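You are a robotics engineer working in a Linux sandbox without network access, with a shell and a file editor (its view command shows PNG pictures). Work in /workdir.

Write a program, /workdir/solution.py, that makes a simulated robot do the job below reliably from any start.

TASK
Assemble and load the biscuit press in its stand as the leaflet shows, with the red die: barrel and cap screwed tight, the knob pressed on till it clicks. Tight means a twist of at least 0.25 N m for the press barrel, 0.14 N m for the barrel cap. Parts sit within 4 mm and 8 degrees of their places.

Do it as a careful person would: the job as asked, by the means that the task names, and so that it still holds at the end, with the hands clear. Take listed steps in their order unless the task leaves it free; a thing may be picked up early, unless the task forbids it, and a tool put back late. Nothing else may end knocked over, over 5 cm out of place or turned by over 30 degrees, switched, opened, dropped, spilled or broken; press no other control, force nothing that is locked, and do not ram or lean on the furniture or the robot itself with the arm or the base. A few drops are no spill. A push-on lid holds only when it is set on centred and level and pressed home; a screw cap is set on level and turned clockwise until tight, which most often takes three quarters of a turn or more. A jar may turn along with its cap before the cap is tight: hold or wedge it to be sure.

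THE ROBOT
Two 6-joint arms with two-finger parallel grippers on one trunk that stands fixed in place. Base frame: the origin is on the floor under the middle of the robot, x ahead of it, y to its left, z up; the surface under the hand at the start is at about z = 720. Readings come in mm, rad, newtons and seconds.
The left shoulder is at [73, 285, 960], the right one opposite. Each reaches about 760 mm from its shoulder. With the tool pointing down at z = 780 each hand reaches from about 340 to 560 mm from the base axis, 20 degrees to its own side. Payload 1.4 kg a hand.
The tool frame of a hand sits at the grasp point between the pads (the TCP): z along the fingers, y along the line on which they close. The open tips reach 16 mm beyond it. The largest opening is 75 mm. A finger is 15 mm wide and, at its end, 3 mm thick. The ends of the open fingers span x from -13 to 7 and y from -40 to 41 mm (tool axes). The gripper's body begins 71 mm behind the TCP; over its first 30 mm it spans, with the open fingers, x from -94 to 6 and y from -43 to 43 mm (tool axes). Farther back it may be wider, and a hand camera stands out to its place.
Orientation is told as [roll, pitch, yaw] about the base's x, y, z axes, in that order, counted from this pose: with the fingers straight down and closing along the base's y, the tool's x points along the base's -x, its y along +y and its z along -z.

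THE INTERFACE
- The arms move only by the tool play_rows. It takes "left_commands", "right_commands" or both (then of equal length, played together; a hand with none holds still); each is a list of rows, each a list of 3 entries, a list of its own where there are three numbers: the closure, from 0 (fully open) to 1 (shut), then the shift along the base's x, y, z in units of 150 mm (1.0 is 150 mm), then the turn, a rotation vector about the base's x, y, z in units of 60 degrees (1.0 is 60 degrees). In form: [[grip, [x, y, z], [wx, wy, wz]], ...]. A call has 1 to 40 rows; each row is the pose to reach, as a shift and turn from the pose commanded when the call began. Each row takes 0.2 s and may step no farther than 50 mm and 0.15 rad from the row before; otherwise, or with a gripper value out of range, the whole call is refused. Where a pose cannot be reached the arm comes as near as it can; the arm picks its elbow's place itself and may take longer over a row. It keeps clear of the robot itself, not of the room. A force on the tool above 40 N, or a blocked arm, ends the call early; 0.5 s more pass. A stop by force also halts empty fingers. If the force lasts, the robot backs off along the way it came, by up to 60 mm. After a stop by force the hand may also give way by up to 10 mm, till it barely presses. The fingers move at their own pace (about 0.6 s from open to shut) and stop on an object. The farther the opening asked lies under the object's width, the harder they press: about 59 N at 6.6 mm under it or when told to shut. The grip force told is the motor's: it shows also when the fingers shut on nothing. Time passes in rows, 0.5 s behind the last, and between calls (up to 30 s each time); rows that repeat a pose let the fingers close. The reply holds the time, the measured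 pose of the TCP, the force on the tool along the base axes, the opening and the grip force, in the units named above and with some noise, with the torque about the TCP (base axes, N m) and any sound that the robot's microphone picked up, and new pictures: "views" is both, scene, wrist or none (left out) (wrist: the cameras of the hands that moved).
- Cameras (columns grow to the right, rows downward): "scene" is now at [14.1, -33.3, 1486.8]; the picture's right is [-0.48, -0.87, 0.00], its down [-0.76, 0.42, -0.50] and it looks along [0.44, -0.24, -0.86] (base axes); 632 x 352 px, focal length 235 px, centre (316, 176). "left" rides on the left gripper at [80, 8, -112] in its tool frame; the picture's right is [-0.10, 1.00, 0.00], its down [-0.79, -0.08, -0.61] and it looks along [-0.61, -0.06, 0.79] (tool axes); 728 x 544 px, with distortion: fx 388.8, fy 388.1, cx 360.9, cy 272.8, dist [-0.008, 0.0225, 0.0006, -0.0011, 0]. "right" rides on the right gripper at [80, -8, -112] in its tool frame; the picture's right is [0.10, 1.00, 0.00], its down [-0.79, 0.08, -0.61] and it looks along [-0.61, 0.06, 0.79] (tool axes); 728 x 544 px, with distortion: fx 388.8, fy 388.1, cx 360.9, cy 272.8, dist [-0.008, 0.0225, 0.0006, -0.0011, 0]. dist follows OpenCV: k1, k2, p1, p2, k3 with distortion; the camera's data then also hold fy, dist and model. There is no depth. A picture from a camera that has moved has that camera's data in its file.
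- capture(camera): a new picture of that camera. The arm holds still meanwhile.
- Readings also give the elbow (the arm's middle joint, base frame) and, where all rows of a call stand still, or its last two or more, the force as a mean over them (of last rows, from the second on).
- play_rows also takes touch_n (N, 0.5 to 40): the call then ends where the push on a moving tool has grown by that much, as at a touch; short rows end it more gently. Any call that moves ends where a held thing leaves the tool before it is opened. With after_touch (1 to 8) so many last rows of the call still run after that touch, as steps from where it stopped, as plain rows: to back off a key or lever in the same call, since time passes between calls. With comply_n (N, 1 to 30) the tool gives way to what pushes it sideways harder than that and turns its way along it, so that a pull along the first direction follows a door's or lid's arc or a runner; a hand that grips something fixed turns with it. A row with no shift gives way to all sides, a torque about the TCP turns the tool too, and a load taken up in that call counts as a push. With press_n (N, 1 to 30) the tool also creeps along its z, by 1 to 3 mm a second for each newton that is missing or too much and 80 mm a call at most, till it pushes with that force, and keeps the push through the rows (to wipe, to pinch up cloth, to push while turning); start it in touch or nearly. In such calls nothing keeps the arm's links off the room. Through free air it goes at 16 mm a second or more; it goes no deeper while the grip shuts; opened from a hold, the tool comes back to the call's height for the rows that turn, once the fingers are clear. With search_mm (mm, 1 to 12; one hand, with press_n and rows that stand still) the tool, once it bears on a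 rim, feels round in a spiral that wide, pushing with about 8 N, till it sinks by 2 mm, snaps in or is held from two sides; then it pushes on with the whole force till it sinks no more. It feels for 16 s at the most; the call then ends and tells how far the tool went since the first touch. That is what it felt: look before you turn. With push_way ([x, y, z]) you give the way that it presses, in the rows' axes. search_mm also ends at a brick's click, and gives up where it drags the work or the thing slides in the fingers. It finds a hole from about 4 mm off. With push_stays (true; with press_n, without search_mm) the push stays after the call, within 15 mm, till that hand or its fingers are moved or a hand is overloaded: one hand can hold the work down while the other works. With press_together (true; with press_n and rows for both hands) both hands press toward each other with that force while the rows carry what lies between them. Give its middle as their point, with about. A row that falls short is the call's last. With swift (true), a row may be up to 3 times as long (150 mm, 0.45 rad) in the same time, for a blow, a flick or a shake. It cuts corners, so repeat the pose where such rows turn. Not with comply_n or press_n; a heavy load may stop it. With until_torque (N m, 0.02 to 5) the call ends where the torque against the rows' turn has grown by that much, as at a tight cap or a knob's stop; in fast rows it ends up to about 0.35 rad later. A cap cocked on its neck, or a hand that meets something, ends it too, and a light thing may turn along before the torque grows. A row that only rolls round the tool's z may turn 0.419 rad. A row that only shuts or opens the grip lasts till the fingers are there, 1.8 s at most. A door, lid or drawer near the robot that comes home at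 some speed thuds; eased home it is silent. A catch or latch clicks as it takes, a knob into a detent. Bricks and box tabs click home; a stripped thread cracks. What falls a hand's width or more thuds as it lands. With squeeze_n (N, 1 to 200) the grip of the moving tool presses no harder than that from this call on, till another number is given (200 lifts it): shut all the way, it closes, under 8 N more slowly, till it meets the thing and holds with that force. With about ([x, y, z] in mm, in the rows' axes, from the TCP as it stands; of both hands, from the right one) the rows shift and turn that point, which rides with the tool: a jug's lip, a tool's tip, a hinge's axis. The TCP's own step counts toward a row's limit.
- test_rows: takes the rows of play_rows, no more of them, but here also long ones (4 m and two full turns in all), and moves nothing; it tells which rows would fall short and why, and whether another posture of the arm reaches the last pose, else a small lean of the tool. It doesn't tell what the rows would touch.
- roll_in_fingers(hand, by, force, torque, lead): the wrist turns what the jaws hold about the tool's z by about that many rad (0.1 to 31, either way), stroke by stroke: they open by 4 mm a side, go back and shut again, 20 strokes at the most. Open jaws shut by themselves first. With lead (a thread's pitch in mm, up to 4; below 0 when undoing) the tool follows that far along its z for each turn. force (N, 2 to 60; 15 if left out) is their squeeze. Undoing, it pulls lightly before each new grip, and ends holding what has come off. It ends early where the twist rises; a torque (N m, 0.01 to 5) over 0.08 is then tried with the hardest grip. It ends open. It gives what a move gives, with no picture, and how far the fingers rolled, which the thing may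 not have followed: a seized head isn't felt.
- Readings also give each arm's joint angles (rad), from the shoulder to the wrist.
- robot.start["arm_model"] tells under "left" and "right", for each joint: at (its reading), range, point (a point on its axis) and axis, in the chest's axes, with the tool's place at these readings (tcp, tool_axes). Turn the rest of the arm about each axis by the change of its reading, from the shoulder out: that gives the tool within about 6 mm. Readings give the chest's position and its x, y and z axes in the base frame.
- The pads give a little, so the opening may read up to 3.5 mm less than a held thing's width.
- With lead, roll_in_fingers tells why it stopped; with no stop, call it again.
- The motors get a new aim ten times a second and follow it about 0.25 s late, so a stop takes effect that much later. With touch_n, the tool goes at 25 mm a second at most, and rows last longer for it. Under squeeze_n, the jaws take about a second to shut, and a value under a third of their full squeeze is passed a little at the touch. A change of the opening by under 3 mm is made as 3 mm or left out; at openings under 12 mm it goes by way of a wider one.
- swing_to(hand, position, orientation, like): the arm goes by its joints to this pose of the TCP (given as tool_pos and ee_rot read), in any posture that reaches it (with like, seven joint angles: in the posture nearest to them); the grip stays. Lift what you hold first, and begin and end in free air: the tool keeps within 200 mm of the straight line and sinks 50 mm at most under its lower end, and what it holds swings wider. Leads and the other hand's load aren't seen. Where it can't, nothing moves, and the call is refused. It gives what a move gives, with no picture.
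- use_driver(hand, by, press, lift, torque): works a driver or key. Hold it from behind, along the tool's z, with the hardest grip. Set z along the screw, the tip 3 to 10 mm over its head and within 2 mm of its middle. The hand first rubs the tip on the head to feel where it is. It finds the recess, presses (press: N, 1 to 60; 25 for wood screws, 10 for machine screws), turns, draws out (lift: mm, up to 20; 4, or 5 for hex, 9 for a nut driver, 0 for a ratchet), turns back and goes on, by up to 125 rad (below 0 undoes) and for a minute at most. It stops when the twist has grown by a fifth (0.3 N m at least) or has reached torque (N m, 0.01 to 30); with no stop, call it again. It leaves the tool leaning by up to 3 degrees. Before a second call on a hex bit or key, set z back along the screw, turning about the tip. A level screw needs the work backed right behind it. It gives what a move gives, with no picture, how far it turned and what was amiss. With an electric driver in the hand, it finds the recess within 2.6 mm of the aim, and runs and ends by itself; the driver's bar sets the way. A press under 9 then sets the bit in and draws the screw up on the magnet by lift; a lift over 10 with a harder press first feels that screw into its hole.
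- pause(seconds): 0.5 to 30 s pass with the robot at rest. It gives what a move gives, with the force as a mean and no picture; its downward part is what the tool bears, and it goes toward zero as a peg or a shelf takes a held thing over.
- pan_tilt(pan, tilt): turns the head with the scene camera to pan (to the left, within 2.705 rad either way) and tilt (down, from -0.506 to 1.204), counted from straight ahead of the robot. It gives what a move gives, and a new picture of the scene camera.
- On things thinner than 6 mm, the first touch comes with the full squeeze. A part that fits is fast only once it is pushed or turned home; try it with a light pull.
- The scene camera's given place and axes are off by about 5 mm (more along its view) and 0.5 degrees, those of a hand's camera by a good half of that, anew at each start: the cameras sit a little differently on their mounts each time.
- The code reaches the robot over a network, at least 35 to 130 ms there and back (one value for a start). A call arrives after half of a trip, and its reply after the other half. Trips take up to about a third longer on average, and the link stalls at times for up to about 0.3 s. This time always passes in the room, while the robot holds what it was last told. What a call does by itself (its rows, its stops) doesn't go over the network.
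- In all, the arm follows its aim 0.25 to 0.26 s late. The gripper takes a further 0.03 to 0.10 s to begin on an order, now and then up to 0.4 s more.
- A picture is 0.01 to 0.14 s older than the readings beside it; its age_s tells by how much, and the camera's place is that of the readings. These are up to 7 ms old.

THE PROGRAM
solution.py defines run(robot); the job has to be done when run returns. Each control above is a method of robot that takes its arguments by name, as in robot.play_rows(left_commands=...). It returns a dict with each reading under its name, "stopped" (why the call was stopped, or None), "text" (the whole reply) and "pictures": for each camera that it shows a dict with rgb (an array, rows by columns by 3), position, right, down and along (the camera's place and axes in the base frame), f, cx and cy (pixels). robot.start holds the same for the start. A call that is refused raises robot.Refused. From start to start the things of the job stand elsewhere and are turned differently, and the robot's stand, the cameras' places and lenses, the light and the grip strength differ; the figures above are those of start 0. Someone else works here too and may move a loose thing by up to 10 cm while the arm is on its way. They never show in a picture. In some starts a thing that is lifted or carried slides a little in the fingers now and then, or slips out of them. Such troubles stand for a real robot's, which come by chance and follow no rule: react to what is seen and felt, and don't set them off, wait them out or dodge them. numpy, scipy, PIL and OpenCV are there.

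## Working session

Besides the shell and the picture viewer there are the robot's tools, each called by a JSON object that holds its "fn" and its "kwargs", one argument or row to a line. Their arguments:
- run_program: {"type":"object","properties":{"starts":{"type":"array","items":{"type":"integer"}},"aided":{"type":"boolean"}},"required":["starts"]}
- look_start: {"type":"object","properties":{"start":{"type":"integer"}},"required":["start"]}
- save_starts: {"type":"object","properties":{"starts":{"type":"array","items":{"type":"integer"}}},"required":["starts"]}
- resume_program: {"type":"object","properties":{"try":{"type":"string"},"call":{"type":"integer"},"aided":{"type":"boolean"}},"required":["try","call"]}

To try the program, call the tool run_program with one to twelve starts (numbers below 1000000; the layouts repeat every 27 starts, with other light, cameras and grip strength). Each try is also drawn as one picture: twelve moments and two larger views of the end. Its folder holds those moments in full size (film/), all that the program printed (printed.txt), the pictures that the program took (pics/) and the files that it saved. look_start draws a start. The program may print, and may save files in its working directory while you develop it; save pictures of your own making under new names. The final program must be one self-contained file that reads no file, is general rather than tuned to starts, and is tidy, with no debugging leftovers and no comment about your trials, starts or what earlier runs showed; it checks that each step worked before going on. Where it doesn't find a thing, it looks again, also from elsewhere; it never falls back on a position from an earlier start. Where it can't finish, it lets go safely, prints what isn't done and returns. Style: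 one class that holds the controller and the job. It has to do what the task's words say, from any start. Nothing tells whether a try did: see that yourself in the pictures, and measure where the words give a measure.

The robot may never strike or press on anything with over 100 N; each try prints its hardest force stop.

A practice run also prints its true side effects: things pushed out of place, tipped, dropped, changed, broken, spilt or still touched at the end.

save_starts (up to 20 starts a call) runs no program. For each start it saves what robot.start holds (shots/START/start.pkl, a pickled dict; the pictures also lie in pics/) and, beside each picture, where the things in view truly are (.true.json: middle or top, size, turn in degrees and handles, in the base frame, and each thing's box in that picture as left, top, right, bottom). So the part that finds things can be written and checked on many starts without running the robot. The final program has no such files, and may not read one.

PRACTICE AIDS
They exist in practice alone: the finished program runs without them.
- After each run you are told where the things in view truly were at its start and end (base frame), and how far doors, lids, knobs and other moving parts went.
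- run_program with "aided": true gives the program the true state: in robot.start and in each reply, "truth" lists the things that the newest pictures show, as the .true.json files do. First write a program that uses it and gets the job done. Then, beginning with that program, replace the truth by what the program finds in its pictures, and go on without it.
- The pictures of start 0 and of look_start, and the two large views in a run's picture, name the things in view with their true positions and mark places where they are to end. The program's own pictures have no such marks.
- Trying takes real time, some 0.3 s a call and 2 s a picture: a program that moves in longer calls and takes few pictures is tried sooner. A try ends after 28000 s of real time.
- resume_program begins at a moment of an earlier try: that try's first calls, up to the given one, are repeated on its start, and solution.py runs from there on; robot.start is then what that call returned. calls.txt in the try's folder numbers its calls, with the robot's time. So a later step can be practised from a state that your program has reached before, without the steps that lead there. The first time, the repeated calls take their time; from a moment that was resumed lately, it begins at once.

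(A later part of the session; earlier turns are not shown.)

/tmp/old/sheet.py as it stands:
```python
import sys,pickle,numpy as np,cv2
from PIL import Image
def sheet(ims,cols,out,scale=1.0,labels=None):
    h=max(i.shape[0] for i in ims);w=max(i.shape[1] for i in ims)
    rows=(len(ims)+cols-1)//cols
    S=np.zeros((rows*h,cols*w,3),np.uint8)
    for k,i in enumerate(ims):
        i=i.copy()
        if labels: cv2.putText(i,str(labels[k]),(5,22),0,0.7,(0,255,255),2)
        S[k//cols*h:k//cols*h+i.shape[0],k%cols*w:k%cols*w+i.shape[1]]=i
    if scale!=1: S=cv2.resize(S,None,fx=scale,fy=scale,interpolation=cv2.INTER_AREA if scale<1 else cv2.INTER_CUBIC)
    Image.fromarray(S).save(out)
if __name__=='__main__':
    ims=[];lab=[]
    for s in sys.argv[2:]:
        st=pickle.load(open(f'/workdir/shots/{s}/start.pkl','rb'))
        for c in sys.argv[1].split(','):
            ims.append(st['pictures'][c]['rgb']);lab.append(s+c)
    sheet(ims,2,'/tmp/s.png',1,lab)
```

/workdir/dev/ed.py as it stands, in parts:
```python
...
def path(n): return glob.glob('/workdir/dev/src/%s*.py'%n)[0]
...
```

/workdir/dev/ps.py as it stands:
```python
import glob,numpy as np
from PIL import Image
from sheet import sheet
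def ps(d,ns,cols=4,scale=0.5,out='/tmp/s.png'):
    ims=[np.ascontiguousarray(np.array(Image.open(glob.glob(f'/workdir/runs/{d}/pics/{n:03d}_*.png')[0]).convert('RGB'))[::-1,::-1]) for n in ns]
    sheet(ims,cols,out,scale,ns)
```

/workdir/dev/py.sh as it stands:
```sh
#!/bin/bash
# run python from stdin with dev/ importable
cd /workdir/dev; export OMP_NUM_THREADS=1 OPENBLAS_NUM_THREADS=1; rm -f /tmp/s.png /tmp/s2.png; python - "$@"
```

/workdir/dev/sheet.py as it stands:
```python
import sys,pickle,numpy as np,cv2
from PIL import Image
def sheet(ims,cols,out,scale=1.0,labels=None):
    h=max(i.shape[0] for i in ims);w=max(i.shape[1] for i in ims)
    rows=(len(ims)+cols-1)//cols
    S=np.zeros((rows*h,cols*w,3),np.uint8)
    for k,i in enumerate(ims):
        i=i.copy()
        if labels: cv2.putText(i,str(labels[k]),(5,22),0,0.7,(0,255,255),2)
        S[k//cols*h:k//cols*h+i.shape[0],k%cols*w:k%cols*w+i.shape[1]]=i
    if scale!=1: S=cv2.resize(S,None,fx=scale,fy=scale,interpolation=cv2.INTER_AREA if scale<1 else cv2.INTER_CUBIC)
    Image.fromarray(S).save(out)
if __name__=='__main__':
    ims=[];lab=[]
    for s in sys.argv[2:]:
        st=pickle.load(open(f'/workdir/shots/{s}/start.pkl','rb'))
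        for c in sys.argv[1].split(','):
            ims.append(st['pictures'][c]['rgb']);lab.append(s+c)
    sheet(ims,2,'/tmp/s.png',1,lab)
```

```bash
cd /workdir; sed -n 1250,1700p solution.py
```

```text
        """Cost of tool poses: it grows near joint limits and obstacles, and is infinite beyond them.

        Poses near those that have been tried cost more. A loaded hand has less choice and may go closer.
        """
        beside = beside or (backward(other_hand(hand), parking(other_hand(hand))), 75)
        flat = tools.reshape(-1, 4, 4)
        cost = np.full(len(flat), np.inf)
        near = np.flatnonzero(joint_room(backward(hand, flat)) > -0.15)
        if len(near):
            joints, strict = self.aim(hand, flat[near]), 0.3 if self.held(hand) else 1.0
            room, gaps = joint_room(joints), self.clearance(hand, joints, width, beside, ignore)
            soft = ramp(room, 0.25, 0.03) + 2 * ramp(gaps, wanted, wanted / 4) + 14 * stretch(joints)
            soft += 3 * (room < 0.03) + 3 * (gaps < wanted / 4)
            soft += sum(1.5 * ramp(pose_gap(flat[near], tool), 45, 10) for tool in self.tried)
            cost[near] = np.where((room > strict * 0.03) & (gaps > strict * wanted / 4), soft, np.inf)
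        return cost.reshape(tools.shape[:-2])

    def rows(self, hand, tools):
        """Commanded poses in the form that the robot takes."""
        start, closure = self.command[hand], float(np.clip(1 - self.opening[hand] / 75, 0, 1))
        shifts, turns = (tools - start)[:, :3, 3] / 150, twist(tools @ inv(start))[:, 3:] / (60 * DEG)
        return {hand + "_commands": [[closure, shift, turn] for shift, turn in zip(shifts.tolist(), turns.tolist())]}

    def send(self, hand, tools, **options):
        """Play commanded poses. Falling short, or a stop that is no twist, raises InterruptedError."""
        tools = in_steps(self.command[hand], tools)
        for first in range(0, len(tools), 40):
            chunk = tools[first:first + 40]
            reply = self.note(self.robot.play_rows(**self.rows(hand, chunk), **options))
            self.command[hand] = chunk[-1]
            trouble = reply["stopped"] or next((key for key in reply if "out of reach" in key), None)
            if trouble:
                self.command[hand] = self.reading(hand)
                self.adrift.add(hand)
                if "until_torque" not in options or "torque" not in trouble:
                    self.tried.append(self.world(hand))
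                    self.setbacks += 1
                    raise InterruptedError(trouble)
                break
        return reply

    def follow(self, hand, route, pace=1.0):
        """Move through postures, easing in and out."""
        dense = between(route, 30)
        steps = twist(inv(forward(hand, dense[:-1])) @ forward(hand, dense[1:]))
        lengths = np.maximum(norm(steps[:, :3], axis=1) / 42, norm(steps[:, 3:], axis=1) / 0.135) / pace
        clock = np.r_[0, np.cumsum(lengths)]
        phase = np.linspace(0, 1, int(1.5 * clock[-1]) + 3)[1:]
        times = clock[-1] * phase**2 * (3 - 2 * phase)
        self.send(hand, forward(hand, np.stack([np.interp(times, clock, column) for column in dense.T], -1)))

    def raised(self, hand, joints, lift):
        """A posture that holds the tool higher, leaning it outward as far as the reach requires."""
        tool = forward(hand, joints)
        sideways = np.cross(spin(Z, joints[0])[:3, 0], Z)
        tools = pose(tool[:3, 3] + lift * Z) @ spin(sideways, np.arange(0, 41, 5) * DEG) @ pose(-tool[:3, 3]) @ tool
        options = backward(hand, tools)
        fine = joint_room(options) > min(0.02, joint_room(joints) - 0.001)
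        return options[fine.argmax()] if fine.any() else joints

    def lift(self, hand, height):
        """Raise the tool straight up."""
        if height > 0:
            start = backward(hand, self.command[hand])
            self.follow(hand, np.array([start, self.raised(hand, start, height)]), 0.4)

    def travel(self, hand, goal):
        """Go to a tool pose by the lowest route that stays clear of everything."""
        self.frames[hand, "jitter"] = pose()
        start, end = backward(hand, self.command[hand]), self.aim(hand, goal)
        rise = forward(hand, end)[2, 3] - self.command[hand][2, 3]
        width = max(self.reply[hand + "_gripper_width"], self.opening[hand])
        beside = self.joints[other_hand(hand)], self.reply[other_hand(hand) + "_gripper_width"]
        routes = []
        for lift, even in product((0, 15, 35, 60, 100, 150, 210), (0, 1)):
            route = np.array([start, self.raised(hand, start, lift + even * max(rise, 0)),
                              self.raised(hand, end, lift + even * max(-rise, 0)), end])
            path = between(route, 6, 30, 6)
            gaps, spots = self.clearance(hand, path, width, beside), forward(hand, path)[:, :3, 3]
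            allowed = [gaps[i] - 2 + 0.15 * norm(spots - spots[i], axis=1) for i in (0, -1)]
            routes.append(((np.minimum(np.minimum(*allowed), 25) - gaps).max(), route))
            if routes[-1][0] <= 0:
                break
        self.follow(hand, min(routes, key=lambda pair: pair[0])[1], 0.7 if self.held(hand) else 1.0)
        if hand in self.adrift:
            self.pin(hand)

    def pin(self, hand):
        """In free air, give the hand's pose outright, so that the commanded pose is known exactly."""
        tool = self.command[hand]
        angles = Rotation.from_matrix((tool @ FINGERS_DOWN)[:3, :3]).as_euler("xyz")
        try:
            self.note(self.robot.swing_to(hand=hand, position=tool[:3, 3].tolist(), orientation=angles.tolist(),
                                          like=self.reply[hand + "_joint angles"]))
            self.adrift.discard(hand)
        except self.robot.Refused:
            pass

    def steer(self, hand, tools, **options):
        """Move the real tool from the first of these poses through the rest, leading each joint by its friction."""
        joints = self.aim(hand, tools)
        lead = JOINT_FRICTION * np.clip(np.diff(joints, axis=0) / (0.12 * DEG), -1, 1)
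        return self.send(hand, forward(hand, joints[1:] + lead + self.droop[hand]), **options)

    def glide(self, hand, goal, step=8.0, **options):
        """Move the tool straight to a pose."""
        start = self.world(hand)
        move = twist(inv(start) @ goal)
        count = int(max(norm(move[:3]) / step, norm(move[3:]) / 0.08)) + 1
        self.steer(hand, start @ nudge(np.outer(np.arange(count + 1) / count, move)), **options)

    def settle(self, hand, goal, point, tolerance, tries=4):
        """Bring a point of the tool to rest where the goal pose has it, shaking off the joints' friction."""
        joints = self.aim(hand, goal)
        for _ in range(tries):
            self.send(hand, forward(hand, joints + self.droop[hand] + np.outer(SHAKE_FADE, SHAKE)))
            self.play[hand] *= 0.5
            self.droop[hand] = np.clip(self.droop[hand] + 0.6 * (joints - self.joints[hand]), -1.3 * DEG, 1.3 * DEG)
            miss = (carry(self.world(hand), point[None]) - carry(goal, point[None]))[0]
            if norm(miss * (1, 1, 0.4)) < tolerance:
                return

    def bear(self, hand, goal=None, force=0.0, torque=0.0):
        """Press down (N) and twist clockwise (N m) at the pads, at a pose or wherever they are.

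        The soft joints do so when their aim lies beyond them. False if the robot would not take that aim.
        """
        joints = self.joints[hand] if goal is None else self.aim(hand, goal)
        torques = jacobian(hand, joints, carry(forward(hand, joints), PAD[None])[0]) @ np.r_[-force * Z, -torque * Z]
        give = JOINT_GIVE if goal is None else JOINT_GIVE + JOINT_FLEX
        route = [backward(hand, self.command[hand]), joints + self.droop[hand] + torques * give]
        tools = forward(hand, between(route, 4)[[1, 2, 3, 4, 4, 4]])
        feasible = force < 5 or "short" not in self.robot.test_rows(**self.rows(hand, tools))["text"]
        if feasible:
            self.send(hand, tools)
        return feasible

    def plough(self, hand, tool, way, length):
        """Drive the fingertips this far from a pose against a resistance; gives how far they got.

        Each joint is led by the sum of its lags, which keeps the soft arm on its line.
        """
        lead, done = np.zeros(6), 0.0
        for _ in range(80):
            joints = self.aim(hand, slide(way, done + 8) @ tool)
            self.send(hand, forward(hand, joints + lead)[None])
            lead += 0.6 * (joints - self.joints[hand])
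            gone = carry(self.world(hand), TIP[None])[0] - carry(tool, TIP[None])[0]
            done = gone @ way
            if done > length or gone[2] > 5:
                break
        return done

    def grip(self, hand, opening, **options):
        self.opening[hand] = opening
        self.send(hand, self.command[hand][None], **options)

    def park(self, hand):
        if hand != self.bracing and norm((self.world(hand) - parking(hand))[:3, 3]) > 40:
            self.travel(hand, parking(hand))

    # ------------------------------------------------------------ planning

    def seat(self, name, height):
        """An upright pose on the axis of a part's base, once that is in the stand, at this height over its foot."""
        frame, base = self.world("stand"), JOB[name].base
        foot = self.world(base) if self.due(name) else self.seat(base, JOB[base].seat)
        frame[:3, 3] = carry(foot, height * Z[None])[0]
        return frame

    def collar(self):
        """An upright pose where the plunger's rod leaves the cap."""
        return self.seat("knob", self.height("cap") + 2 * MODELS["cap"].centre[2] - self.height("plunger"))

    def due(self, name):
        """Whether the base of a part is in the stand."""
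        return "stand" in (JOB[name].base, self.parents.get(JOB[name].base))

    def awaits_knob(self):
        return self.parents.get("cap") == "stand" and not self.clicked

    def pick_costs(self, hand, name, frame, holds, ignore=()):
        """Cost of each of these grasps of a part at this pose, and of its approach."""
        tools, opening = frame @ holds, open_width(name)
        steep = lean(tools @ FINGERS_DOWN) < 80 * DEG
        cost = np.full(steep.shape, np.inf)
        cost[steep] = self.strain(hand, tools[steep], opening, 16, ignore)
        fine = np.isfinite(cost)
        cost[fine] += 0.5 * self.strain(hand, tools[fine] @ slide(Z, -BACK_OFF), opening, 16, ignore)
        overhang = norm((carry(tools, PAD[None]) - carry(frame, MODELS[name].centre[None]))[..., 0, :2], axis=-1)
        return cost + 1.5 * lean(tools @ FINGERS_DOWN) + 3 * abs(tools[..., 2, 1]) + overhang / JOB[name].squeeze

    def seat_costs(self, hand, name, holds, brace=None):
        """Cost of fitting a part with these tool poses in its frame, while the other hand is parked or braces."""
        part, cost, beside, width = JOB[name], 0.0, None, open_width(name)
        if brace:
            cost, width = brace.cost, part.width + 2 if name == "knob" else width
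            beside = self.aim(other_hand(hand), self.collar() @ brace.hold), min(brace.opening, JOB["plunger"].width)
        for height in (part.release + 8, part.entries[0] + HOVER):
            cost = cost + self.strain(hand, self.seat(name, height) @ holds, width, 16, [name], beside) / 2
        # Edge-on, a camera cannot tell where along its view an opening lies, nor face-on how the die leans.
        eyes = (holds @ self.frames[hand, "camera"])[..., :3, 3]
        steepness = eyes[..., 2] / norm(eyes, axis=-1)
        cost = cost + 4 * ramp(steepness, 0.45, 0) + 5 * ramp(steepness, 0.86, 0.95) * (name == "die")
        heading = np.arctan2(*(self.seat(name, 0)[:3, 3] - shoulder(hand))[1::-1])
        return cost + 0.3 * ((self.seat(name, 0) @ holds)[..., :3, 0] @ spin(Z, heading)[:3, 0] + 1)

    def top_costs(self, hand, name, brace):
        """Cost of each grasp from above of a part that is in the press; the knob needs the wrist behind its push."""
        tilted = 1.5 * abs(TOP_TILTS - 0.15) + 12 * ramp(-TOP_TILTS, 0.1, 0.5) * (name == "knob")
        return self.seat_costs(hand, name, grasps(name)[:len(TOP_TILTS)], brace) + tilted[:, None]

    def finish_costs(self, hand, name):
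        """For each grasp: the least cost of fitting the part when it is held so."""
        cost = np.full(grasps(name).shape[:2], np.inf)
        cost[:len(TOP_TILTS)] = np.min([self.top_costs(hand, name, brace) for brace in self.braces(hand, name)], 0)
        if name == "ring":
            return np.minimum(cost, np.roll(cost, len(GRASP_TURNS) // 2, 1))
        return np.broadcast_to(cost.min(1, keepdims=True), cost.shape)

    def free_spots(self, name):
        """Places of the board, in its frame, where a part can be put down between the others."""
        spots = grid(np.arange(-300, 301, 30.0), np.arange(-90, 91, 30.0), [10])
        points = carry(self.world("board"), spots)
        gaps = np.min([distance(MODELS[other], carry(inv(self.world(other)), points))
                       for other in self.things() if other not in (name, "board")]
                      + [norm(points - place, axis=1) - 50 for place in self.blocked], 0)
        order = np.argsort(norm(points[:, :2] - (370, 0.5 * self.world("stand")[1, 3]), axis=1) - 2 * gaps.clip(0, 80))
        spots, chosen = spots[order][gaps[order] > MODELS[name].size * 0.6 + 22] * (1, 1, 0), []
        while len(spots) and len(chosen) < 14:
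            chosen.append(spots[0])
            spots = spots[norm(spots - spots[0], axis=1) > 50]
        return chosen

    def rest_poses(self, name):
        """World poses at which a part can be put down: upright, on its side, upside down; no worse than it is now."""
        shape, spots, now = MODELS[name], self.free_spots(name), upset(self.world(name))
        yaws = (0, 60, 120) if name == "ring" else (0,)
        poses = [pose(spot, Z * yaw * DEG) for spot, yaw in product(spots, yaws)]
        for tilt, turns in ((shape.side, range(0, 360, 45)), (180, yaws))[:now]:
            for spot, turn in product(spots[:5], resting_turns(name, tilt, turns)):
                poses.append(pose(spot - carry(turn, shape.skin)[:, 2].min() * Z) @ turn)
        return [self.world("board") @ frame for frame in poses if not precarious(name, frame)]

    def routes(self, name, finish):
        """Ways to go on with a part in hand, as (places to put it down, costs per hand and grasp)."""
        ways = [(-1, finish)]
        if self.due(name):
            yield [], finish
        for spot in self.rest_poses(name):
            there = {hand: self.pick_costs(hand, name, spot, grasps(name), [name]) for hand in SIDE}
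            sequels = [costs for stage, costs in ways if stage < upset(spot)]
            onward = min((there[hand] + costs[hand]).min() for hand in SIDE for costs in sequels)
            onward += RELAY_COST * (1.6 if upset(spot) else 1)
            if name != "ring":
                there = {hand: cost.min(1, keepdims=True) for hand, cost in there.items()}
            ways.append((upset(spot), {hand: cost + onward for hand, cost in there.items()}))
            yield [spot], ways[-1][1]

    def usual_plans(self, name, frames):
        """Plans with the usual grasps of a part at one of these poses, until no better one can follow."""
        finish = {hand: self.finish_costs(hand, name) for hand in SIDE}
        picks = [(hand, frame, self.pick_costs(hand, name, frame, grasps(name))) for hand in SIDE for frame in frames]
        floor = min(cost.min() for *_, cost in picks) + min(cost.min() for cost in finish.values()) + RELAY_COST
        for spots, onward in self.routes(name, finish):
            plans = [cheapest(hand, frame, grasps(name), cost + onward[hand], spots) for hand, frame, cost in picks]
            yield from plans
            if min(plan.cost for plan in plans) <= floor:
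                return

    def makeshift_plans(self, name, frames):
        """Plans that fetch a part nearer with a grasp that is a little off the usual ones."""
        usual, spots = grasps(name).reshape(-1, 4, 4), self.rest_poses(name)
        for hand, frame, _ in product(SIDE, frames, range(30)):
            offsets = CHANCE.uniform(-1, 1, (5000, 6))
            holds = CHANCE.choice(usual, len(offsets)) @ pose(PAD) @ nudge(offsets * LEEWAY) @ pose(-PAD)
            cost = self.pick_costs(hand, name, frame, holds) + (offsets**2).sum(1) + 2 * RELAY_COST
            yield cheapest(hand, frame, holds, cost, spots)

    def plan(self, name):
        """Choose the hand and the grasp, and where to put the part down if no grasp serves at once."""
        frames = [self.world(name)] + [self.world(name) @ pose(2 * MODELS[name].centre, np.pi * X)] * (name in DROPPED)
        if name != "ring":
            frames = [frame @ spin(Z, np.arctan2(frame[2, 1], frame[2, 0])) for frame in frames]
        for self.slack in (0.0, 4.0):
            best = min(self.usual_plans(name, frames), key=lambda plan: plan.cost, default=Record(cost=np.inf))
            if np.isfinite(best.cost):
                break
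        turnovers = upset(self.world(name))
        if name == "barrel" and turnovers == 1:     # it can be stood up whichever way it points
            turnovers = 0
        if best.cost > AWKWARD + TURNOVER_COST * turnovers:
            best = min(best, *self.makeshift_plans(name, frames), key=lambda plan: plan.cost)
        return best

    def plan_stroke(self, name):
        """The hand, and its poses in the frame of a screwed part, for the best clockwise stroke."""
        holds = spin(Z, -STROKE_STEP * np.arange(72)) @ grasps(name)[:len(TOP_TILTS), :1]
        options = []
        for hand in SIDE:
            cost = sum(self.strain(hand, self.seat(name, height) @ holds, open_width(name), 16, [name]) / 2
                       for height in (JOB[name].seat, JOB[name].rest + 10))
            gain = 4.5 - cost - 2.5 * abs(TOP_TILTS - 0.15)[:, None]
            totals = np.cumsum([np.roll(gain, -i, 1) for i in range(40)], 0)
            count, row, first = np.unravel_index(totals.argmax(), totals.shape)
            options.append((totals.max(), hand, np.roll(holds[row], -first, 0)[:count + 1]))
        _, hand, stroke = max(options, key=lambda option: option[0])
        if len(stroke) < 4:
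            raise RuntimeError(f"there is no room to turn the {name}")
        return hand, stroke

    def plan_shift(self, name):
        """The hand and the grasp that slide the plunger by this part, and the other hand's brace."""
        options = [(self.top_costs(hand, name, brace), hand, brace)
                   for hand in SIDE for brace in self.braces(hand, name)]
        cost, hand, brace = min(options, key=lambda option: option[0].min())
        if not np.isfinite(cost.min()):
            raise RuntimeError("the plunger is out of reach")
        return hand, grasps(name)[np.unravel_index(cost.argmin(), cost.shape)], brace

    def plan_push(self, wanted):
        """The hand, the way and the pose just before the stand's base that push it about in the wanted direction."""
        headings, tilts, rolls = grid(GRASP_TURNS, np.array([10, 15, 20, 30]) * DEG, GRASP_TURNS).T
        leaning = spin(Z, headings) @ spin(Y, -tilts) @ spin(Z, rolls) @ FINGERS_DOWN @ pose(-TIP)
        stand, options = self.world("stand"), []
        for axis, hand in product(stand[:3, :2].T, SIDE):
            way = axis * np.sign(axis @ wanted) + wanted
            way /= norm(way)
            edge = 1 / (abs(way @ stand[:3, :2]) / STAND_HALF).max()
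            tools = pose(stand[:3, 3] + 8 * Z - (edge + RUN_UP) * way) @ leaning[leaning[:, :3, 2] @ way > 0.1]
            stages = (slide(Z, BACK_OFF), []), (pose(), ["stand"]), (slide(way, LONGEST_PUSH), ["stand", *JOB])
            cost = sum(self.strain(hand, shift @ tools, 0, 16, ignore) for shift, ignore in stages)
            cost += 3 * abs(tools[:, 2, 0]) - 2 * tools[:, :3, 2] @ way - 20 * way @ wanted
            options.append((cost.min(), hand, way, tools[cost.argmin()]))
        cost, *plan = min(options, key=lambda option: option[0])
        if not np.isfinite(cost):
            raise RuntimeError("the stand cannot be moved")
        return plan

    def braces(self, hand, name):
        """The other hand's best ways to lie on the cap from the side, for the steps that need it.

        Its shut fingertips hold the press down while the plunger is raised; for the knob it pinches the rod.
        """
        if name not in ("plunger", "knob") or not self.awaits_knob():
            return [None]
        short, opening, force = (0, open_width("plunger"), 1.5) if name == "knob" else (22, 0, 6.0)
        tilted, other = spin(Y, -BRACE_TILTS) @ FINGERS_DOWN @ pose(-BRACE_PAD), other_hand(hand)
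        drops = -carry(tilted, np.insert(TIP_CORNERS + PAD[::2], 1, 0, 1))[..., 2].min(1)
        holds = (spin(Z, GRASP_TURNS) @ (pose(np.outer(drops, Z) - short * X) @ tilted)[:, None]).reshape(-1, 4, 4)
        tools = self.collar() @ holds
        cost = sum(self.strain(other, tools @ slide(Z, -back), opening, 16, JOB) for back in (0, BACK_OFF))
        cost += 0.4 * abs(backward(other, tools)[:, 4]) + 8 * (lean(holds) - np.pi / 2)
        # A hand that presses hard is aimed well below the knob and back toward its own shoulder.
        outward = (self.collar()[:3, 3] - shoulder(hand))[:2]
        cost += 3 * ramp(tools[:, :2, 2] @ outward / norm(outward), 0.2, 0.8)
        return [Record(cost=cost[i], hold=holds[i], opening=opening, force=force) for i in np.argsort(cost)[:8]]

    # ------------------------------------------------------------ handling

    def confirm(self, view, name, doubt):
        """Whether the newest picture shows a thing where it is believed to be, or within this further doubt."""
        if name in view.seen and not shows(view, name):
            self.loosen(name, doubt)
            if not self.measure(view, name) or not shows(view, name):
                self.loosen(name, -doubt)
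        return shows(view, name)

    def inspect(self, hand, name):
        """Take a picture and measure how a part lies in the fingers."""
        self.loosen(name, grip_doubt(self.frames[name], 1.0, 2.0))
        view = self.look(hand)
        self.confirm(view, name, grip_doubt(self.frames[name], 5, 12))
        return view

    def pick(self, name, plan):
        """Take a part as planned; False if it turns out to be elsewhere or is missed."""
        hand, part = plan.hand, JOB[name]
        grasp = inv(self.world(name)) @ plan.frame @ plan.grasp
        self.park(other_hand(hand))
        self.opening[hand] = open_width(name)
        planned = self.world(name) @ grasp
        self.travel(hand, planned @ slide(Z, -BACK_OFF))
        for back in (22, 0):
            view = self.look(hand)
            if not shows(view, name):
                self.tried.append(planned)
                self.disbelieve(name)
                return False
            goal = self.world(name) @ grasp
            if self.mistaken(view, name) or pose_gap(planned, goal) > 14:
                self.lift(hand, HOVER)
                return False
            self.tried += [goal] * (back > 0)
            self.glide(hand, goal @ slide(Z, -back), 12, touch_n=15)
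        self.look(hand)
        goal = self.world(name) @ grasp
        self.settle(hand, goal, PAD, 1.2, 3)
        if not self.clasp(hand, name, part.squeeze):
            self.let_go(hand, name)
            return False
        self.take(hand, name, inv(self.world(hand)) @ goal @ inv(plan.grasp))
        return True

    def clasp(self, hand, name, squeeze):
        """Shut the fingers; tells whether they have met something as wide as the part."""
        self.grip(hand, 0, squeeze_n=squeeze)
        width = self.note(self.robot.pause(seconds=0.5))[hand + "_gripper_width"]
        return JOB[name].width - 8 < width < JOB[name].width + 6

    def take(self, hand, name, frame):
        """Note a part as gripped at this pose in the tool, and lift it clear; the pads may have squared it."""
        height = HOVER if self.parents[name] == "board" else JOB[name].entries[0] + 10 - self.height(name)
        axis = frame[:3, 2] * (1, 0, 1) / norm(frame[::2, 2])
        square = pose(PAD) @ pose(turn=np.cross(frame[:3, 2], axis)) @ pose(-PAD) @ frame
        square[1, 3] = 0
        askew = twist(inv(square) @ frame)
        self.origin, self.setbacks = self.world(hand) @ frame, 0
        self.believe(name, square, grip_doubt(square, 1.2, 2.0) + np.outer(askew, askew), hand)
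        self.lift(hand, height)
        self.inspect(hand, name)

    def release(self, hand, name):
        """Stop pushing and open the fingers."""
        self.droop[hand] = np.zeros(6)
        self.glide(hand, self.world(hand))
        self.grip(hand, open_width(name))

    def let_go(self, hand, name, parent="board"):
        """Leave a part where it is and draw the hand away."""
        if self.held(hand):
            self.attach(name, parent, spread(1.5, 1.5))
        self.release(hand, name)
        self.lift(hand, BACK_OFF)

    def choose_spot(self, hand, name, wanted):
        """Where to put a held part down: at one of the wanted poses, else at a free one, else where it lay.

        The part leans a little if the hand has no room otherwise.
        """
        turns = spin(Z, np.arange(-4, 5) * 3 * DEG if name == "ring" else np.arange(72) * 5 * DEG)
        choices = filter(None, (wanted, self.rest_poses(name), [self.origin]))
        for spots, tilt in product(choices, np.array([0, 8, -8, 16, -16]) * DEG):
            flat = np.vstack([spot @ turns for spot in spots])
            leaning = flat @ spin(self.frames[name][1, :3], tilt)
            lowest = carry(np.array([flat, leaning]), MODELS[name].skin)[..., 2].min(-1)
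            options = slide(Z, lowest[0] - lowest[1]) @ leaning
            tools = options @ inv(self.frames[name])
            cost = sum(self.strain(hand, slide(Z, height) @ tools, open_width(name), 16, [name]) for height in (4, 25))
            if np.isfinite(cost.min()):
                return options[(cost + 3 * abs(tools[:, 2, 1])).argmin()]
```

```bash
cd /workdir; sed -n 1700,2145p solution.py
```

```text
                return options[(cost + 3 * abs(tools[:, 2, 1])).argmin()]
        raise RuntimeError(f"there is no room to put the {name} down")

    def set_down(self, hand, name, wanted=()):
        """Put a held part down; it stays in the hand if something is in the way."""
        spot = self.choose_spot(hand, name, wanted)
        self.travel(hand, slide(Z, 20) @ spot @ inv(self.frames[name]))
        self.inspect(hand, name)
        self.settle(hand, slide(Z, 5) @ spot @ inv(self.frames[name]), self.frames[name][:3, 3], 1.5, 3)
        self.glide(hand, slide(Z, -3) @ spot @ inv(self.frames[name]), 3)
        centre, place = carry(np.array([self.world(name), spot]), MODELS[name].centre[None])[:, 0]
        if centre[2] > place[2] + 5.5:
            self.blocked.append(place)
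            self.lift(hand, BACK_OFF)
            raise InterruptedError(f"the {name} did not come to rest")
        self.let_go(hand, name)
        self.loosen(name, self.resting_doubt(name, self.frames[name], 2, 3))
        self.look(hand)

    def fetch(self, name):
        """Take a part, and put it down again if the plan says so; one that seems out of reach is sought anew."""
        plan = self.plan(name)
        if np.isfinite(plan.cost):
            if self.pick(name, plan) and plan.spots:
                self.set_down(plan.hand, name, plan.spots)
        elif self.disproved(name, self.frames[name]):
            raise RuntimeError(f"the {name} is out of reach")
        else:
            self.disbelieve(name)

    # ------------------------------------------------------------ fitting

    def height(self, name):
        """Height of a part's foot over the foot of its base."""
        return self.world(name)[2, 3] - self.world(JOB[name].base)[2, 3]

    def off_centre(self, name):
        """The level way from the axis of a part's base to the part's foot."""
        return (self.world(name) - self.seat(name, 0))[:3, 3] * (1, 1, 0)

    def aligned(self, name, height, turn):
        """The tool pose that holds a part upright over its base."""
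        return self.seat(name, height) @ spin(Z, turn) @ inv(self.frames[name])

    def in_place(self, name):
        """Whether a part lies centred, level and deep enough in the press."""
        if self.parents[name] != "stand" or name == "knob" and not self.clicked:
            return False
        height = self.height(name)
        centre = carry(inv(self.seat(name, height)) @ self.world(name), MODELS[name].centre[None])[0]
        return name == "dough" or (norm(centre[:2]) < 3.5 and lean(self.world(name)) < 6 * DEG
                                   and height < JOB[name].rest + 3)

    def expect_stand(self, view):
        """A picture must show the press. If little of it fits, the arm is doubted too; if nothing does, it is lost."""
        press = [name for name in view.seen if "stand" in (name, self.parents.get(name))]
        self.confirm(view, "stand", spread((3, 3, 0), (0, 0, 3)))
        if 2 * sum(shows(view, name) for name in press) < len(press):
            self.doubt_arm(view.camera[0])
            self.loosen("stand", spread((3, 3, 0), (0, 0, 1)))
            for name in sorted(press, key=lambda name: shows(view, name)):
                self.measure(view, name)
            if not any(shows(view, name) for name in press):
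                self.lost.add("stand")
                raise InterruptedError("the stand has moved")

    def enter(self, hand, name, turn, entry):
        """Centre a part just over an opening and let it in, lifting it again while it meets the rim."""
        depth, trim = min(5, entry - self.release_height(name) + 1), np.zeros(3)
        for count, offset in enumerate(PECKS):
            if name == "die" and self.release_height(name) > DIE_DEPTH:
                break
            self.settle(hand, pose(offset) @ self.aligned(name, entry + 4, turn), self.frames[name][:3, 3], 0.6)
            goal = pose(offset + trim) @ self.aligned(name, entry - depth, turn)
            self.glide(hand, goal, 2)
            if name in ("plunger", "knob"):
                self.bear(hand, goal, 3.0)
            trim -= 0.6 * (self.off_centre(name) - offset)
            if count % 2 and JOB[name].base in ("stand", "ring"):       # higher up, it would tip the press
                self.rub(hand, name, goal, entry - 0.45 * depth)
            # The die cannot be held deep enough for its height alone to tell that it is in.
            if self.height(name) < entry - 0.45 * depth and (name != "die" or norm(self.off_centre(name)) < DIE_PLAY):
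                return True
            self.glide(hand, self.aligned(name, entry + 4, turn), 3)
            self.inspect(hand, name)
        return False

    def rub(self, hand, name, goal, height):
        """Take a part that rests on a rim round a tool pose, turning it to and fro, till it sinks below a height."""
        turns = np.outer(np.sin(np.arange(24) * np.pi / 3), Z) * DEG
        circle = np.pad(np.c_[rings((1, 0), count=24), turns], ((1, 1), (0, 0)))
        for radius in RUBS:
            if self.height(name) >= height:
                self.steer(hand, goal @ self.frames[name] @ nudge(radius * circle) @ inv(self.frames[name]))

    def release_height(self, name):
        """How deep a held part is lowered; one that is left to drop goes as deep as the fingertips allow."""
        part = JOB[name]
        if name not in DROPPED:
            return part.release
        tips = np.insert(TIP_CORNERS + PAD[::2], 1, 0, 1)
        return part.release + part.tip - carry(inv(self.frames[name]), tips)[:, 2].min()

    def insert(self, hand, name):
        """Put a held part into the press; False if it has to be put down and taken anew."""
        part = JOB[name]
        turns = np.array([0, np.pi]) if name == "ring" else GRASP_TURNS
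        holds = spin(Z, turns) @ inv(self.frames[name])
        brace, cost = min(((brace, self.seat_costs(hand, name, holds, brace)) for brace in self.braces(hand, name)),
                          key=lambda pair: pair[1].min())
        if not np.isfinite(cost.min()) or self.setbacks > 1:
            return False
        if brace:
            self.brace(other_hand(hand), brace)
            if not self.clasp(self.bracing, "plunger", 60):
                return False
        turn = turns[cost.argmin()]
        self.travel(hand, self.aligned(name, part.entries[0] + HOVER, turn))
        above = self.inspect(hand, name)
        self.expect_stand(above)
        self.settle(hand, self.aligned(name, part.entries[0] + 7, turn), self.frames[name][:3, 3], 1.0, 2)
        fitted = ((shows(self.inspect(hand, name), name) or shows(above, name))
                  and all(self.enter(hand, name, turn, entry) for entry in part.entries)
                  and self.send_home(hand, name, self.aligned(name, self.release_height(name), turn)))
        if not fitted:
            self.glide(hand, self.aligned(name, part.entries[0] + HOVER, turn))
            return False
        self.let_go(hand, name, "stand")
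        self.check_seat(hand, name, part.rest, turn)
        return True

    def send_home(self, hand, name, goal):
        """Lower a part that has entered to where it is let go; False if the knob does not click."""
        if name == "knob":
            return self.click_on(hand)
        if name == "plunger":
            self.shove(hand, goal)
        else:
            self.glide(hand, goal, 3)
        if name == "ring":
            self.rub(hand, name, goal, JOB[name].rest + 4)
        return True

    def shove(self, hand, goal):
        """Move the tool up or down to a pose against the plunger's friction."""
        way = np.sign((self.world(hand) - goal)[2, 3])
        self.glide(hand, goal, 3)
        for force in np.arange(1.5, 11, 1.5):
            if way * (self.world(hand) - goal)[2, 3] > 1.3:
                self.bear(hand, goal, way * force)

    def click_on(self, hand):
        """Press the knob ever harder until it clicks, then lower the plunger with it; False if it does not."""
        self.sounds.clear()
        with suppress(InterruptedError):
            for force in np.arange(4, 38, 2.5):
                if self.sounds or not self.bear(hand, None, force):
                    break
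        self.clicked = any(word in str(self.sounds) for word in ("click", "snap"))
        self.bear(hand)
        if self.clicked:
            self.believe("knob", self.frames["plunger"] @ slide(Z, JOB["knob"].seat), spread(0.5, 0.5), "stand")
            self.unbrace()
            self.slide_plunger(hand)
        else:
            self.tried += [self.world(hand), self.world(self.bracing)]
        return self.clicked

    def brace(self, hand, brace):
        """Lay the fingers on the cap from the side."""
        self.park(other_hand(hand))
        self.opening[hand] = brace.opening
        self.travel(hand, slide(Z, 10) @ self.collar() @ brace.hold @ slide(Z, -BACK_OFF))
        self.bracing = hand
        for back in (35, 0):
            self.loosen("plunger", spread(0.3, 0.3))
            self.expect_stand(self.look(hand))
            goal = slide(Z, 8) @ self.collar() @ brace.hold @ slide(Z, -back)
            self.glide(hand, goal, 10)
            self.settle(hand, goal, BRACE_PAD, 1.5, 2)
        self.look(hand)
        self.settle(hand, slide(Z, 4) @ self.collar() @ brace.hold, BRACE_PAD, 0.7)
        self.bear(hand, self.collar() @ brace.hold, brace.force)

    def unbrace(self):
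        """Take away the hand that lies on the cap, if one does."""
        hand, self.bracing = self.bracing, None
        if hand:
            self.release(hand, "knob")
            self.glide(hand, slide(Z, 8) @ self.world(hand) @ slide(Z, -BACK_OFF))
            self.park(hand)

    def plunger_offset(self):
        """How far the plunger has to rise: clear of the dough while the knob is due, else onto the dough."""
        self.clicked &= self.parents.get("knob") == "stand"
        if self.clicked:
            self.believe("plunger", self.frames["knob"] @ slide(Z, -JOB["knob"].seat), spread(0.3, 0.3), "stand")
        return (RAISED if self.awaits_knob() else JOB["plunger"].seat) - self.height("plunger")

    def slide_plunger(self, hand):
        """Move the gripped plunger by its offset."""
        start = self.world(hand)
        self.shove(hand, slide(Z, self.plunger_offset()) @ start)
        self.frames["plunger"] = slide(Z, (self.world(hand) - start)[2, 3]) @ self.frames["plunger"]

    def shift_plunger(self):
        """Take the plunger by its rod, or by the knob, and slide it to where it has to be."""
        name = "knob" if self.clicked else "plunger"
        hand, hold, brace = self.plan_shift(name)
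        if brace:
            self.brace(other_hand(hand), brace)
        self.hover(hand, name, hold)
        self.expect_stand(self.look(hand))
        if self.reach_down(hand, name, hold, 40):
            self.slide_plunger(hand)
        self.let_go(hand, name)
        self.unbrace()
        self.check_seat(hand, name, JOB[name].seat if self.clicked else self.height(name))

    def check_seat(self, hand, name, height, turn=0.0):
        """Look for a part that has been let go in the press; it counts as lost unless it shows there."""
        self.loosen("stand", spread((0.5, 0.5, 0), (0, 0, 0.5)))
        for roll in (None, 0.6, -0.6):
            expected = inv(self.world("stand")) @ self.seat(name, height) @ spin(Z, turn)
            self.believe(name, expected, spread((0.6, 0.6, 5 if name == "plunger" else 1.5), (0.5, 0.5, 1)), "stand")
            view = self.look(hand) if roll is None else self.look_at(hand, self.world(name)[:3, 3], 260, roll)
            askew = spread((1.5, 1.5, 6), 6) * (self.disproved(name, expected) < 2)
            if view and (self.loaded(view) if name == "dough" else self.confirm(view, name, askew)):
                return True
        self.lost.add(name)
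        return False

    def loaded(self, view):
        """Whether the mouth of the barrel shows the colour of the dough."""
        mouth = carry(self.relative(view.camera, "barrel")[0], rings((6, 100), (13, 100)))
        return sample(view.tints["yellow"] * view.free, project(view, mouth)[None]).mean() > 100

    def hover(self, hand, name, hold):
        """Bring an open hand over a part in the press."""
        self.park(other_hand(hand))
        self.opening[hand] = open_width(name)
        self.travel(hand, self.seat(name, self.height(name) + HOVER) @ hold)

    def reach_down(self, hand, name, hold, squeeze):
        """Grip a part that is in the press."""
        goal = self.seat(name, self.height(name)) @ hold
        self.glide(hand, goal, 6)
        self.settle(hand, goal, PAD, 0.8, 3)
        return self.clasp(hand, name, squeeze)

    def screw(self, name):
        """Turn a part down its thread, stroke by stroke; True once it is tight at the bottom."""
        part, (hand, stroke) = JOB[name], self.plan_stroke(name)
        # The motors measure a twist well only while the wrist is not bent sideways.
        straight = stroke[abs(self.aim(hand, self.seat(name, part.seat) @ stroke[:-3])[:, 4]).argmin()]
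        self.hover(hand, name, stroke[0])
        snug = False
        for _ in range(int(8 * 2 * np.pi / STROKE_STEP / len(stroke))):
            self.expect_stand(self.look(hand))
            axis, hold = self.seat(name, self.height(name)), straight if snug else stroke[0]
            if not self.reach_down(hand, name, hold, 60 if snug else 9):
                break
            stopped = self.tighten(hand, name) if snug else self.wind(hand, axis, stroke)
            turned = bearing(inv(axis) @ self.world(hand) @ inv(hold))
            self.frames[name] = self.frames[name] @ slide(Z, -PITCH * turned / (2 * np.pi))
            self.loosen(name, spread((0.1, 0.1, 0.5), 0.1))
            self.loosen("stand", spread((0.5, 0.5, 0), (0, 0, 1)))
            self.release(hand, name)
            if snug and stopped:
                self.lift(hand, BACK_OFF)
                self.check_seat(hand, name, self.height(name))
                return self.in_place(name) and self.height(name) < (part.rest + part.seat) / 2
            snug = not snug and (stopped or self.height(name) < part.seat + 0.5)
            back = bearing(inv(axis) @ self.world(hand) @ inv(stroke[0])) - snug * bearing(straight @ inv(stroke[0]))
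            turns = spin(Z, np.linspace(-back, 0, 12))
            self.follow(hand, self.aim(hand, axis @ turns @ (straight if snug else stroke[0])), 0.8)
        self.let_go(hand, name)
        return False

    def wind(self, hand, axis, stroke):
        """Take a lightly gripped part through one stroke; True if it resists on the way."""
        angles = np.arange(2 * len(stroke) - 1) * STROKE_STEP / 2
        sink = np.minimum(3, angles / DEG) + PITCH * angles / (2 * np.pi)
        tools = axis @ slide(Z, -sink) @ spin(Z, -angles) @ stroke[0]
        return bool(self.steer(hand, tools, until_torque=0.2)["stopped"])

    def tighten(self, hand, name):
        """Twist a part ever harder while pressing the stand down; True once it stands a surely tight twist."""
        start, wanted = self.world(hand), TIGHT[name] + TWIST_MARGIN
        torque, turned, twists = wanted, 0.0, [0.0]
        for _ in range(14):
            if not self.bear(hand, None, 12.0, torque):
                self.bear(hand, None, 4.0, torque)
            twists.append(self.reply[hand + "_moment"][2])
            before, turned = turned, bearing(self.world(hand) @ inv(start))
            if turned - before < 0.6 * DEG and np.mean(twists[-2:]) > wanted:
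                self.twists[name] = np.mean(twists[-2:])
                return True
            if turned > 15 * DEG:
                break
            torque = min(torque + np.clip(wanted + 0.08 - twists[-1], 0, 0.15), 2.5 * wanted)
        return False

    def push_stand(self, shift):
        """Push the stand at its base by about this shift; the board slides along."""
        hand, way, tool = self.plan_push(shift / norm(shift))
        grasp = inv(self.world("stand")) @ tool
        self.park(other_hand(hand))
        self.opening[hand] = 0
        self.travel(hand, slide(Z, BACK_OFF) @ tool)
        self.expect_stand(self.look(hand))
        tool = self.world("stand") @ grasp
        self.glide(hand, tool, 8, touch_n=15)
        self.settle(hand, tool, TIP, 1.5, 2)
        self.lost.add("stand")
        pushed = max(self.plough(hand, tool, way, RUN_UP + min(shift @ way, LONGEST_PUSH)) - RUN_UP - 4, 0)
        self.glide(hand, slide(way, pushed - RUN_UP) @ tool, 6)
        self.lift(hand, BACK_OFF)
        self.lost.discard("stand")
        self.frames["board"] = slide(way, pushed) @ self.frames["board"]
        self.loosen("board", spread((6, 6, 0), (0, 0, 2.5)))
        self.loosen("stand", spread((2, 2, 0), (0, 0, 2)))
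        self.opening[hand] = 75
        for roll in (0.6, -0.6):
            if view := self.look_at(hand, self.world("stand")[:3, 3], 330, roll):
                self.expect_stand(view)

    def bring_stand_near(self):
        """Push the stand toward the farther shoulder unless both hands reach it; True if they do."""
        place = self.world("stand")[:3, 3]
        gap = max(((shoulder(hand) - place) * (1, 1, 0) for hand in SIDE), key=norm)
        if norm(gap) < BRACE_REACH:
            return True
        self.home = self.home or Record(stand=place, board=self.world("board"))
        self.push_stand(gap * (1 - (BRACE_REACH - 35) / norm(gap)))
        return False

    def put_stand_back(self):
        """Push the stand toward where it stood, aiming half a jump short; True once it is there."""
        self.refresh("stand")
        gap = (self.home.stand - self.world("stand")[:3, 3]) * (1, 1, 0)
        if norm(gap) < JUMP:
            return True
        self.push_stand(gap * (1 - JUMP / 2 / norm(gap)))
        return False

    # ------------------------------------------------------------ the job

    def recover(self, trouble):
        """After a stop: free the hands, and count what has left the fingers as lost."""
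        print(f"Recovering from a stop: {trouble}.")
        self.note(self.robot.pause(seconds=1.5))
        self.unbrace()
        for hand in list(self.adrift):
            load = self.held(hand)
            if load and ("left the tool" in trouble or self.reply[hand + "_gripper_width"] < JOB[load].width - 8):
                self.attach(load, "board", spread(1, 1))
                self.lost.add(load)
            if not self.held(hand):
                self.grip(hand, max(self.opening[hand], min(75, self.reply[hand + "_gripper_width"] + 25)))
            self.lift(hand, BACK_OFF)

    def secure(self, name):
        """Stand a part up that any jolt could set rolling off the board; True once it is safe."""
        self.refresh("stand", name)
        if self.parents[name] in SIDE:
            self.set_down(self.parents[name], name)
        elif precarious(name, self.frames[name]):
            self.fetch(name)
        else:
            return True
        return False

    def advance(self, name):
        """Take the next step that brings a part to its place; True once it is there and fast."""
        self.refresh("stand", JOB[name].base, name)
        hand = self.parents[name]
        if name == "knob" and hand == "board" and not self.bring_stand_near():
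            return False
        if hand in SIDE:
            fitted = self.insert(hand, name)
            self.unbrace()
            if not fitted:
                self.set_down(hand, name)
                self.lost |= {"plunger"} if name == "knob" else set()
        elif name == "knob" and abs(self.plunger_offset()) > 3:
            self.shift_plunger()
        elif self.in_place(name):
            return name not in TIGHT or self.screw(name)
        elif name == "plunger" and hand == "stand" and self.height(name) < JOB[name].entries[0] - 3:
            self.loosen(name, spread((1, 1, 3), 2))
            self.shift_plunger()        # pulled out, it would take the press along
        else:
            self.fetch(name)
        return False

    def persist(self, step, *args):
        """Repeat a step until it reports success, recovering from stops on the way."""
        trouble = None
        for _ in range(ATTEMPTS):
            try:
                if trouble:
                    self.recover(trouble)
                trouble = None
                if step(*args):
                    return
            except InterruptedError as stop:
                trouble = str(stop)
        raise RuntimeError(trouble or "it failed at every attempt")

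    def withdraw(self):
        """Put down what the hands still hold, let go of the press and take the hands away."""
        self.unbrace()
        for hand in SIDE:
            if load := self.held(hand):
                self.set_down(hand, load)
            elif self.opening[hand] == 0:
                self.grip(hand, 75)
                self.lift(hand, BACK_OFF)
            self.park(hand)
        return True

    def run(self):
        """Do the job; whatever goes wrong, end with the hands clear and say what is left."""
        to_do = list(JOB)
        try:
            self.persist(self.survey)
            self.persist(self.secure, "barrel")
            while to_do:
                self.persist(self.advance, to_do[0])
                to_do.pop(0)
            if self.home:
                self.persist(self.put_stand_back)
            twists = ", ".join(f"the {name} stood {torque:.2f} N m" for name, torque in self.twists.items())
            print(f"The press is assembled and loaded: {twists}, and the knob clicked.")
        except Exception as trouble:
            undone = f"fitting the {', '.join(to_do)}" if to_do else "putting the stand back"
            print(f"Not done: {undone} ({trouble}).")
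        try:
            self.persist(self.withdraw)
        except Exception as trouble:
            print(f"The hands could not be taken clear ({trouble}).")


def run(robot):
    BiscuitPress(robot).run()
```

```bash
cd /workdir/runs/057_start178; python3 - <<'E'
import glob,os
pics={int(os.path.basename(p)[:3]):os.path.basename(p)[4:-4] for p in glob.glob('pics/*.png')}
out=[]
for l in open('calls.txt'):
    a=l.split()
    n=int(a[0])
    if 330<=n<=520 and (n in pics or a[3]!='play_rows'):
        out.append(f"{n}:{float(a[1]):.0f}{pics.get(n,'')[:1]}{'' if a[3]=='play_rows' else '/'+a[3]}")
print(' '.join(out))
E
```

```text
332:763r 338:776r 340:780r 343:787r 355:807r 357:811r 359:816r 361:818r 367:832r 369:837r 373:856r 384:898r 391:916r 402:944r 404:947r 406:950r 407:951r 409:973r 411:977r 413:982r 416:987r 419:1004l 421:1007l 423:1010l 426:1015r 428:1018r 430:1021r 434:1044l 437:1047l 440:1055l 442:1058l 444:1060l 446:1086l 448:1091l 451:1096r 454:1101r 456:1105r 458:1110r/pause 460:1112r 463:1118r 465:1122r 469:1130l 471:1147l 473:1153l 476:1168r 478:1172r 480:1175r 483:1184l 485:1198l 487:1203l 491:1208r 493:1213r 495:1216r 497:1219r 500:1242r 502:1245r 504:1248r 515:1288r 517:1291r 520:1298r
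```

```bash
cd /workdir/runs/057_start178; python3 - <<'E'
import glob,os
pics={int(os.path.basename(p)[:3]):os.path.basename(p)[4:-4] for p in glob.glob('pics/*.png')}
out=[]
for l in open('calls.txt'):
    a=l.split()
    n=int(a[0])
    if 190<=n<=410 and (n in pics or a[3]!='play_rows'):
        out.append(f"{n}:{float(a[1]):.0f}{pics.get(n,'')[:1]}{'' if a[3]=='play_rows' else '/'+a[3]}")
print(' '.join(out))
E
ls pics/*.png | sed -n 60,135p | xargs -n1 basename | tr '\n' ' '; cat pics/332_right.json
```

```text
194:468/pause 197:484r 206:505/pause 210:520r 218:540/pause 223:562r 228:570/pause 237:594r 239:597/pause 240:597/test_rows 242:599/test_rows 244:601/test_rows 246:603/test_rows 248:605/test_rows 250:607r/test_rows 257:620/swing_to 263:629r 266:635/pause 274:653r 293:689/pause 296:695r 299:701r 301:705r 303:708r 309:718r 312:724r 315:729r 321:739/pause 325:747r 327:753r 329:756r 332:763r 338:776r 340:780r 343:787r 355:807r 357:811r 359:816r 361:818r 367:832r 369:837r 373:856r 384:898r 391:916r 402:944r 404:947r 406:950r 407:951r 409:973r
303_right.png 309_right.png 312_right.png 315_right.png 325_right.png 327_right.png 329_right.png 332_right.png 338_right.png 340_right.png 343_right.png 355_right.png 357_right.png 359_right.png 361_right.png 367_right.png 369_right.png 373_right.png 384_right.png 391_right.png 402_right.png 404_right.png 406_right.png 407_right.png 409_right.png 411_right.png 413_right.png 416_right.png 419_left.png 421_left.png 423_left.png 426_right.png 428_right.png 430_right.png 434_left.png 437_left.png 440_left.png 442_left.png 444_left.png 446_left.png 448_left.png 451_right.png 454_right.png 456_right.png 458_right.png 460_right.png 463_right.png 465_right.png 469_left.png 471_left.png 473_left.png 476_right.png 478_right.png 480_right.png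 483_left.png 485_left.png 487_left.png 491_right.png 493_right.png 495_right.png 497_right.png 500_right.png 502_right.png 504_right.png 515_right.png 517_right.png 520_right.png 522_right.png 525_left.png 530_right.png 532_right.png 535_right.png 537_right.png 540_left.png 542_left.png 544_left.png {"position": [298.6, -278.5, 846.7], "right": [-0.7382, 0.6746, -0.0072], "down": [0.2799, 0.3158, 0.9065], "along": [0.6138, 0.6672, -0.422], "f": 388.8, "cx": 360.9, "cy": 272.8, "fy": 388.1, "dist": [-0.008, 0.0225, 0.0006, -0.0011, 0], "model": "radial", "age_s": 0.103}
```

```bash
cd /workdir/dev; ./py.sh <<'E'
from ps import ps
ps('057_start178',[274,296,303,309,312,315,325,327,329,332,338,340,343,355,357,359,361,367,369,373,384,391,402,404],6,0.42)
E
```

```text
(no output)
```

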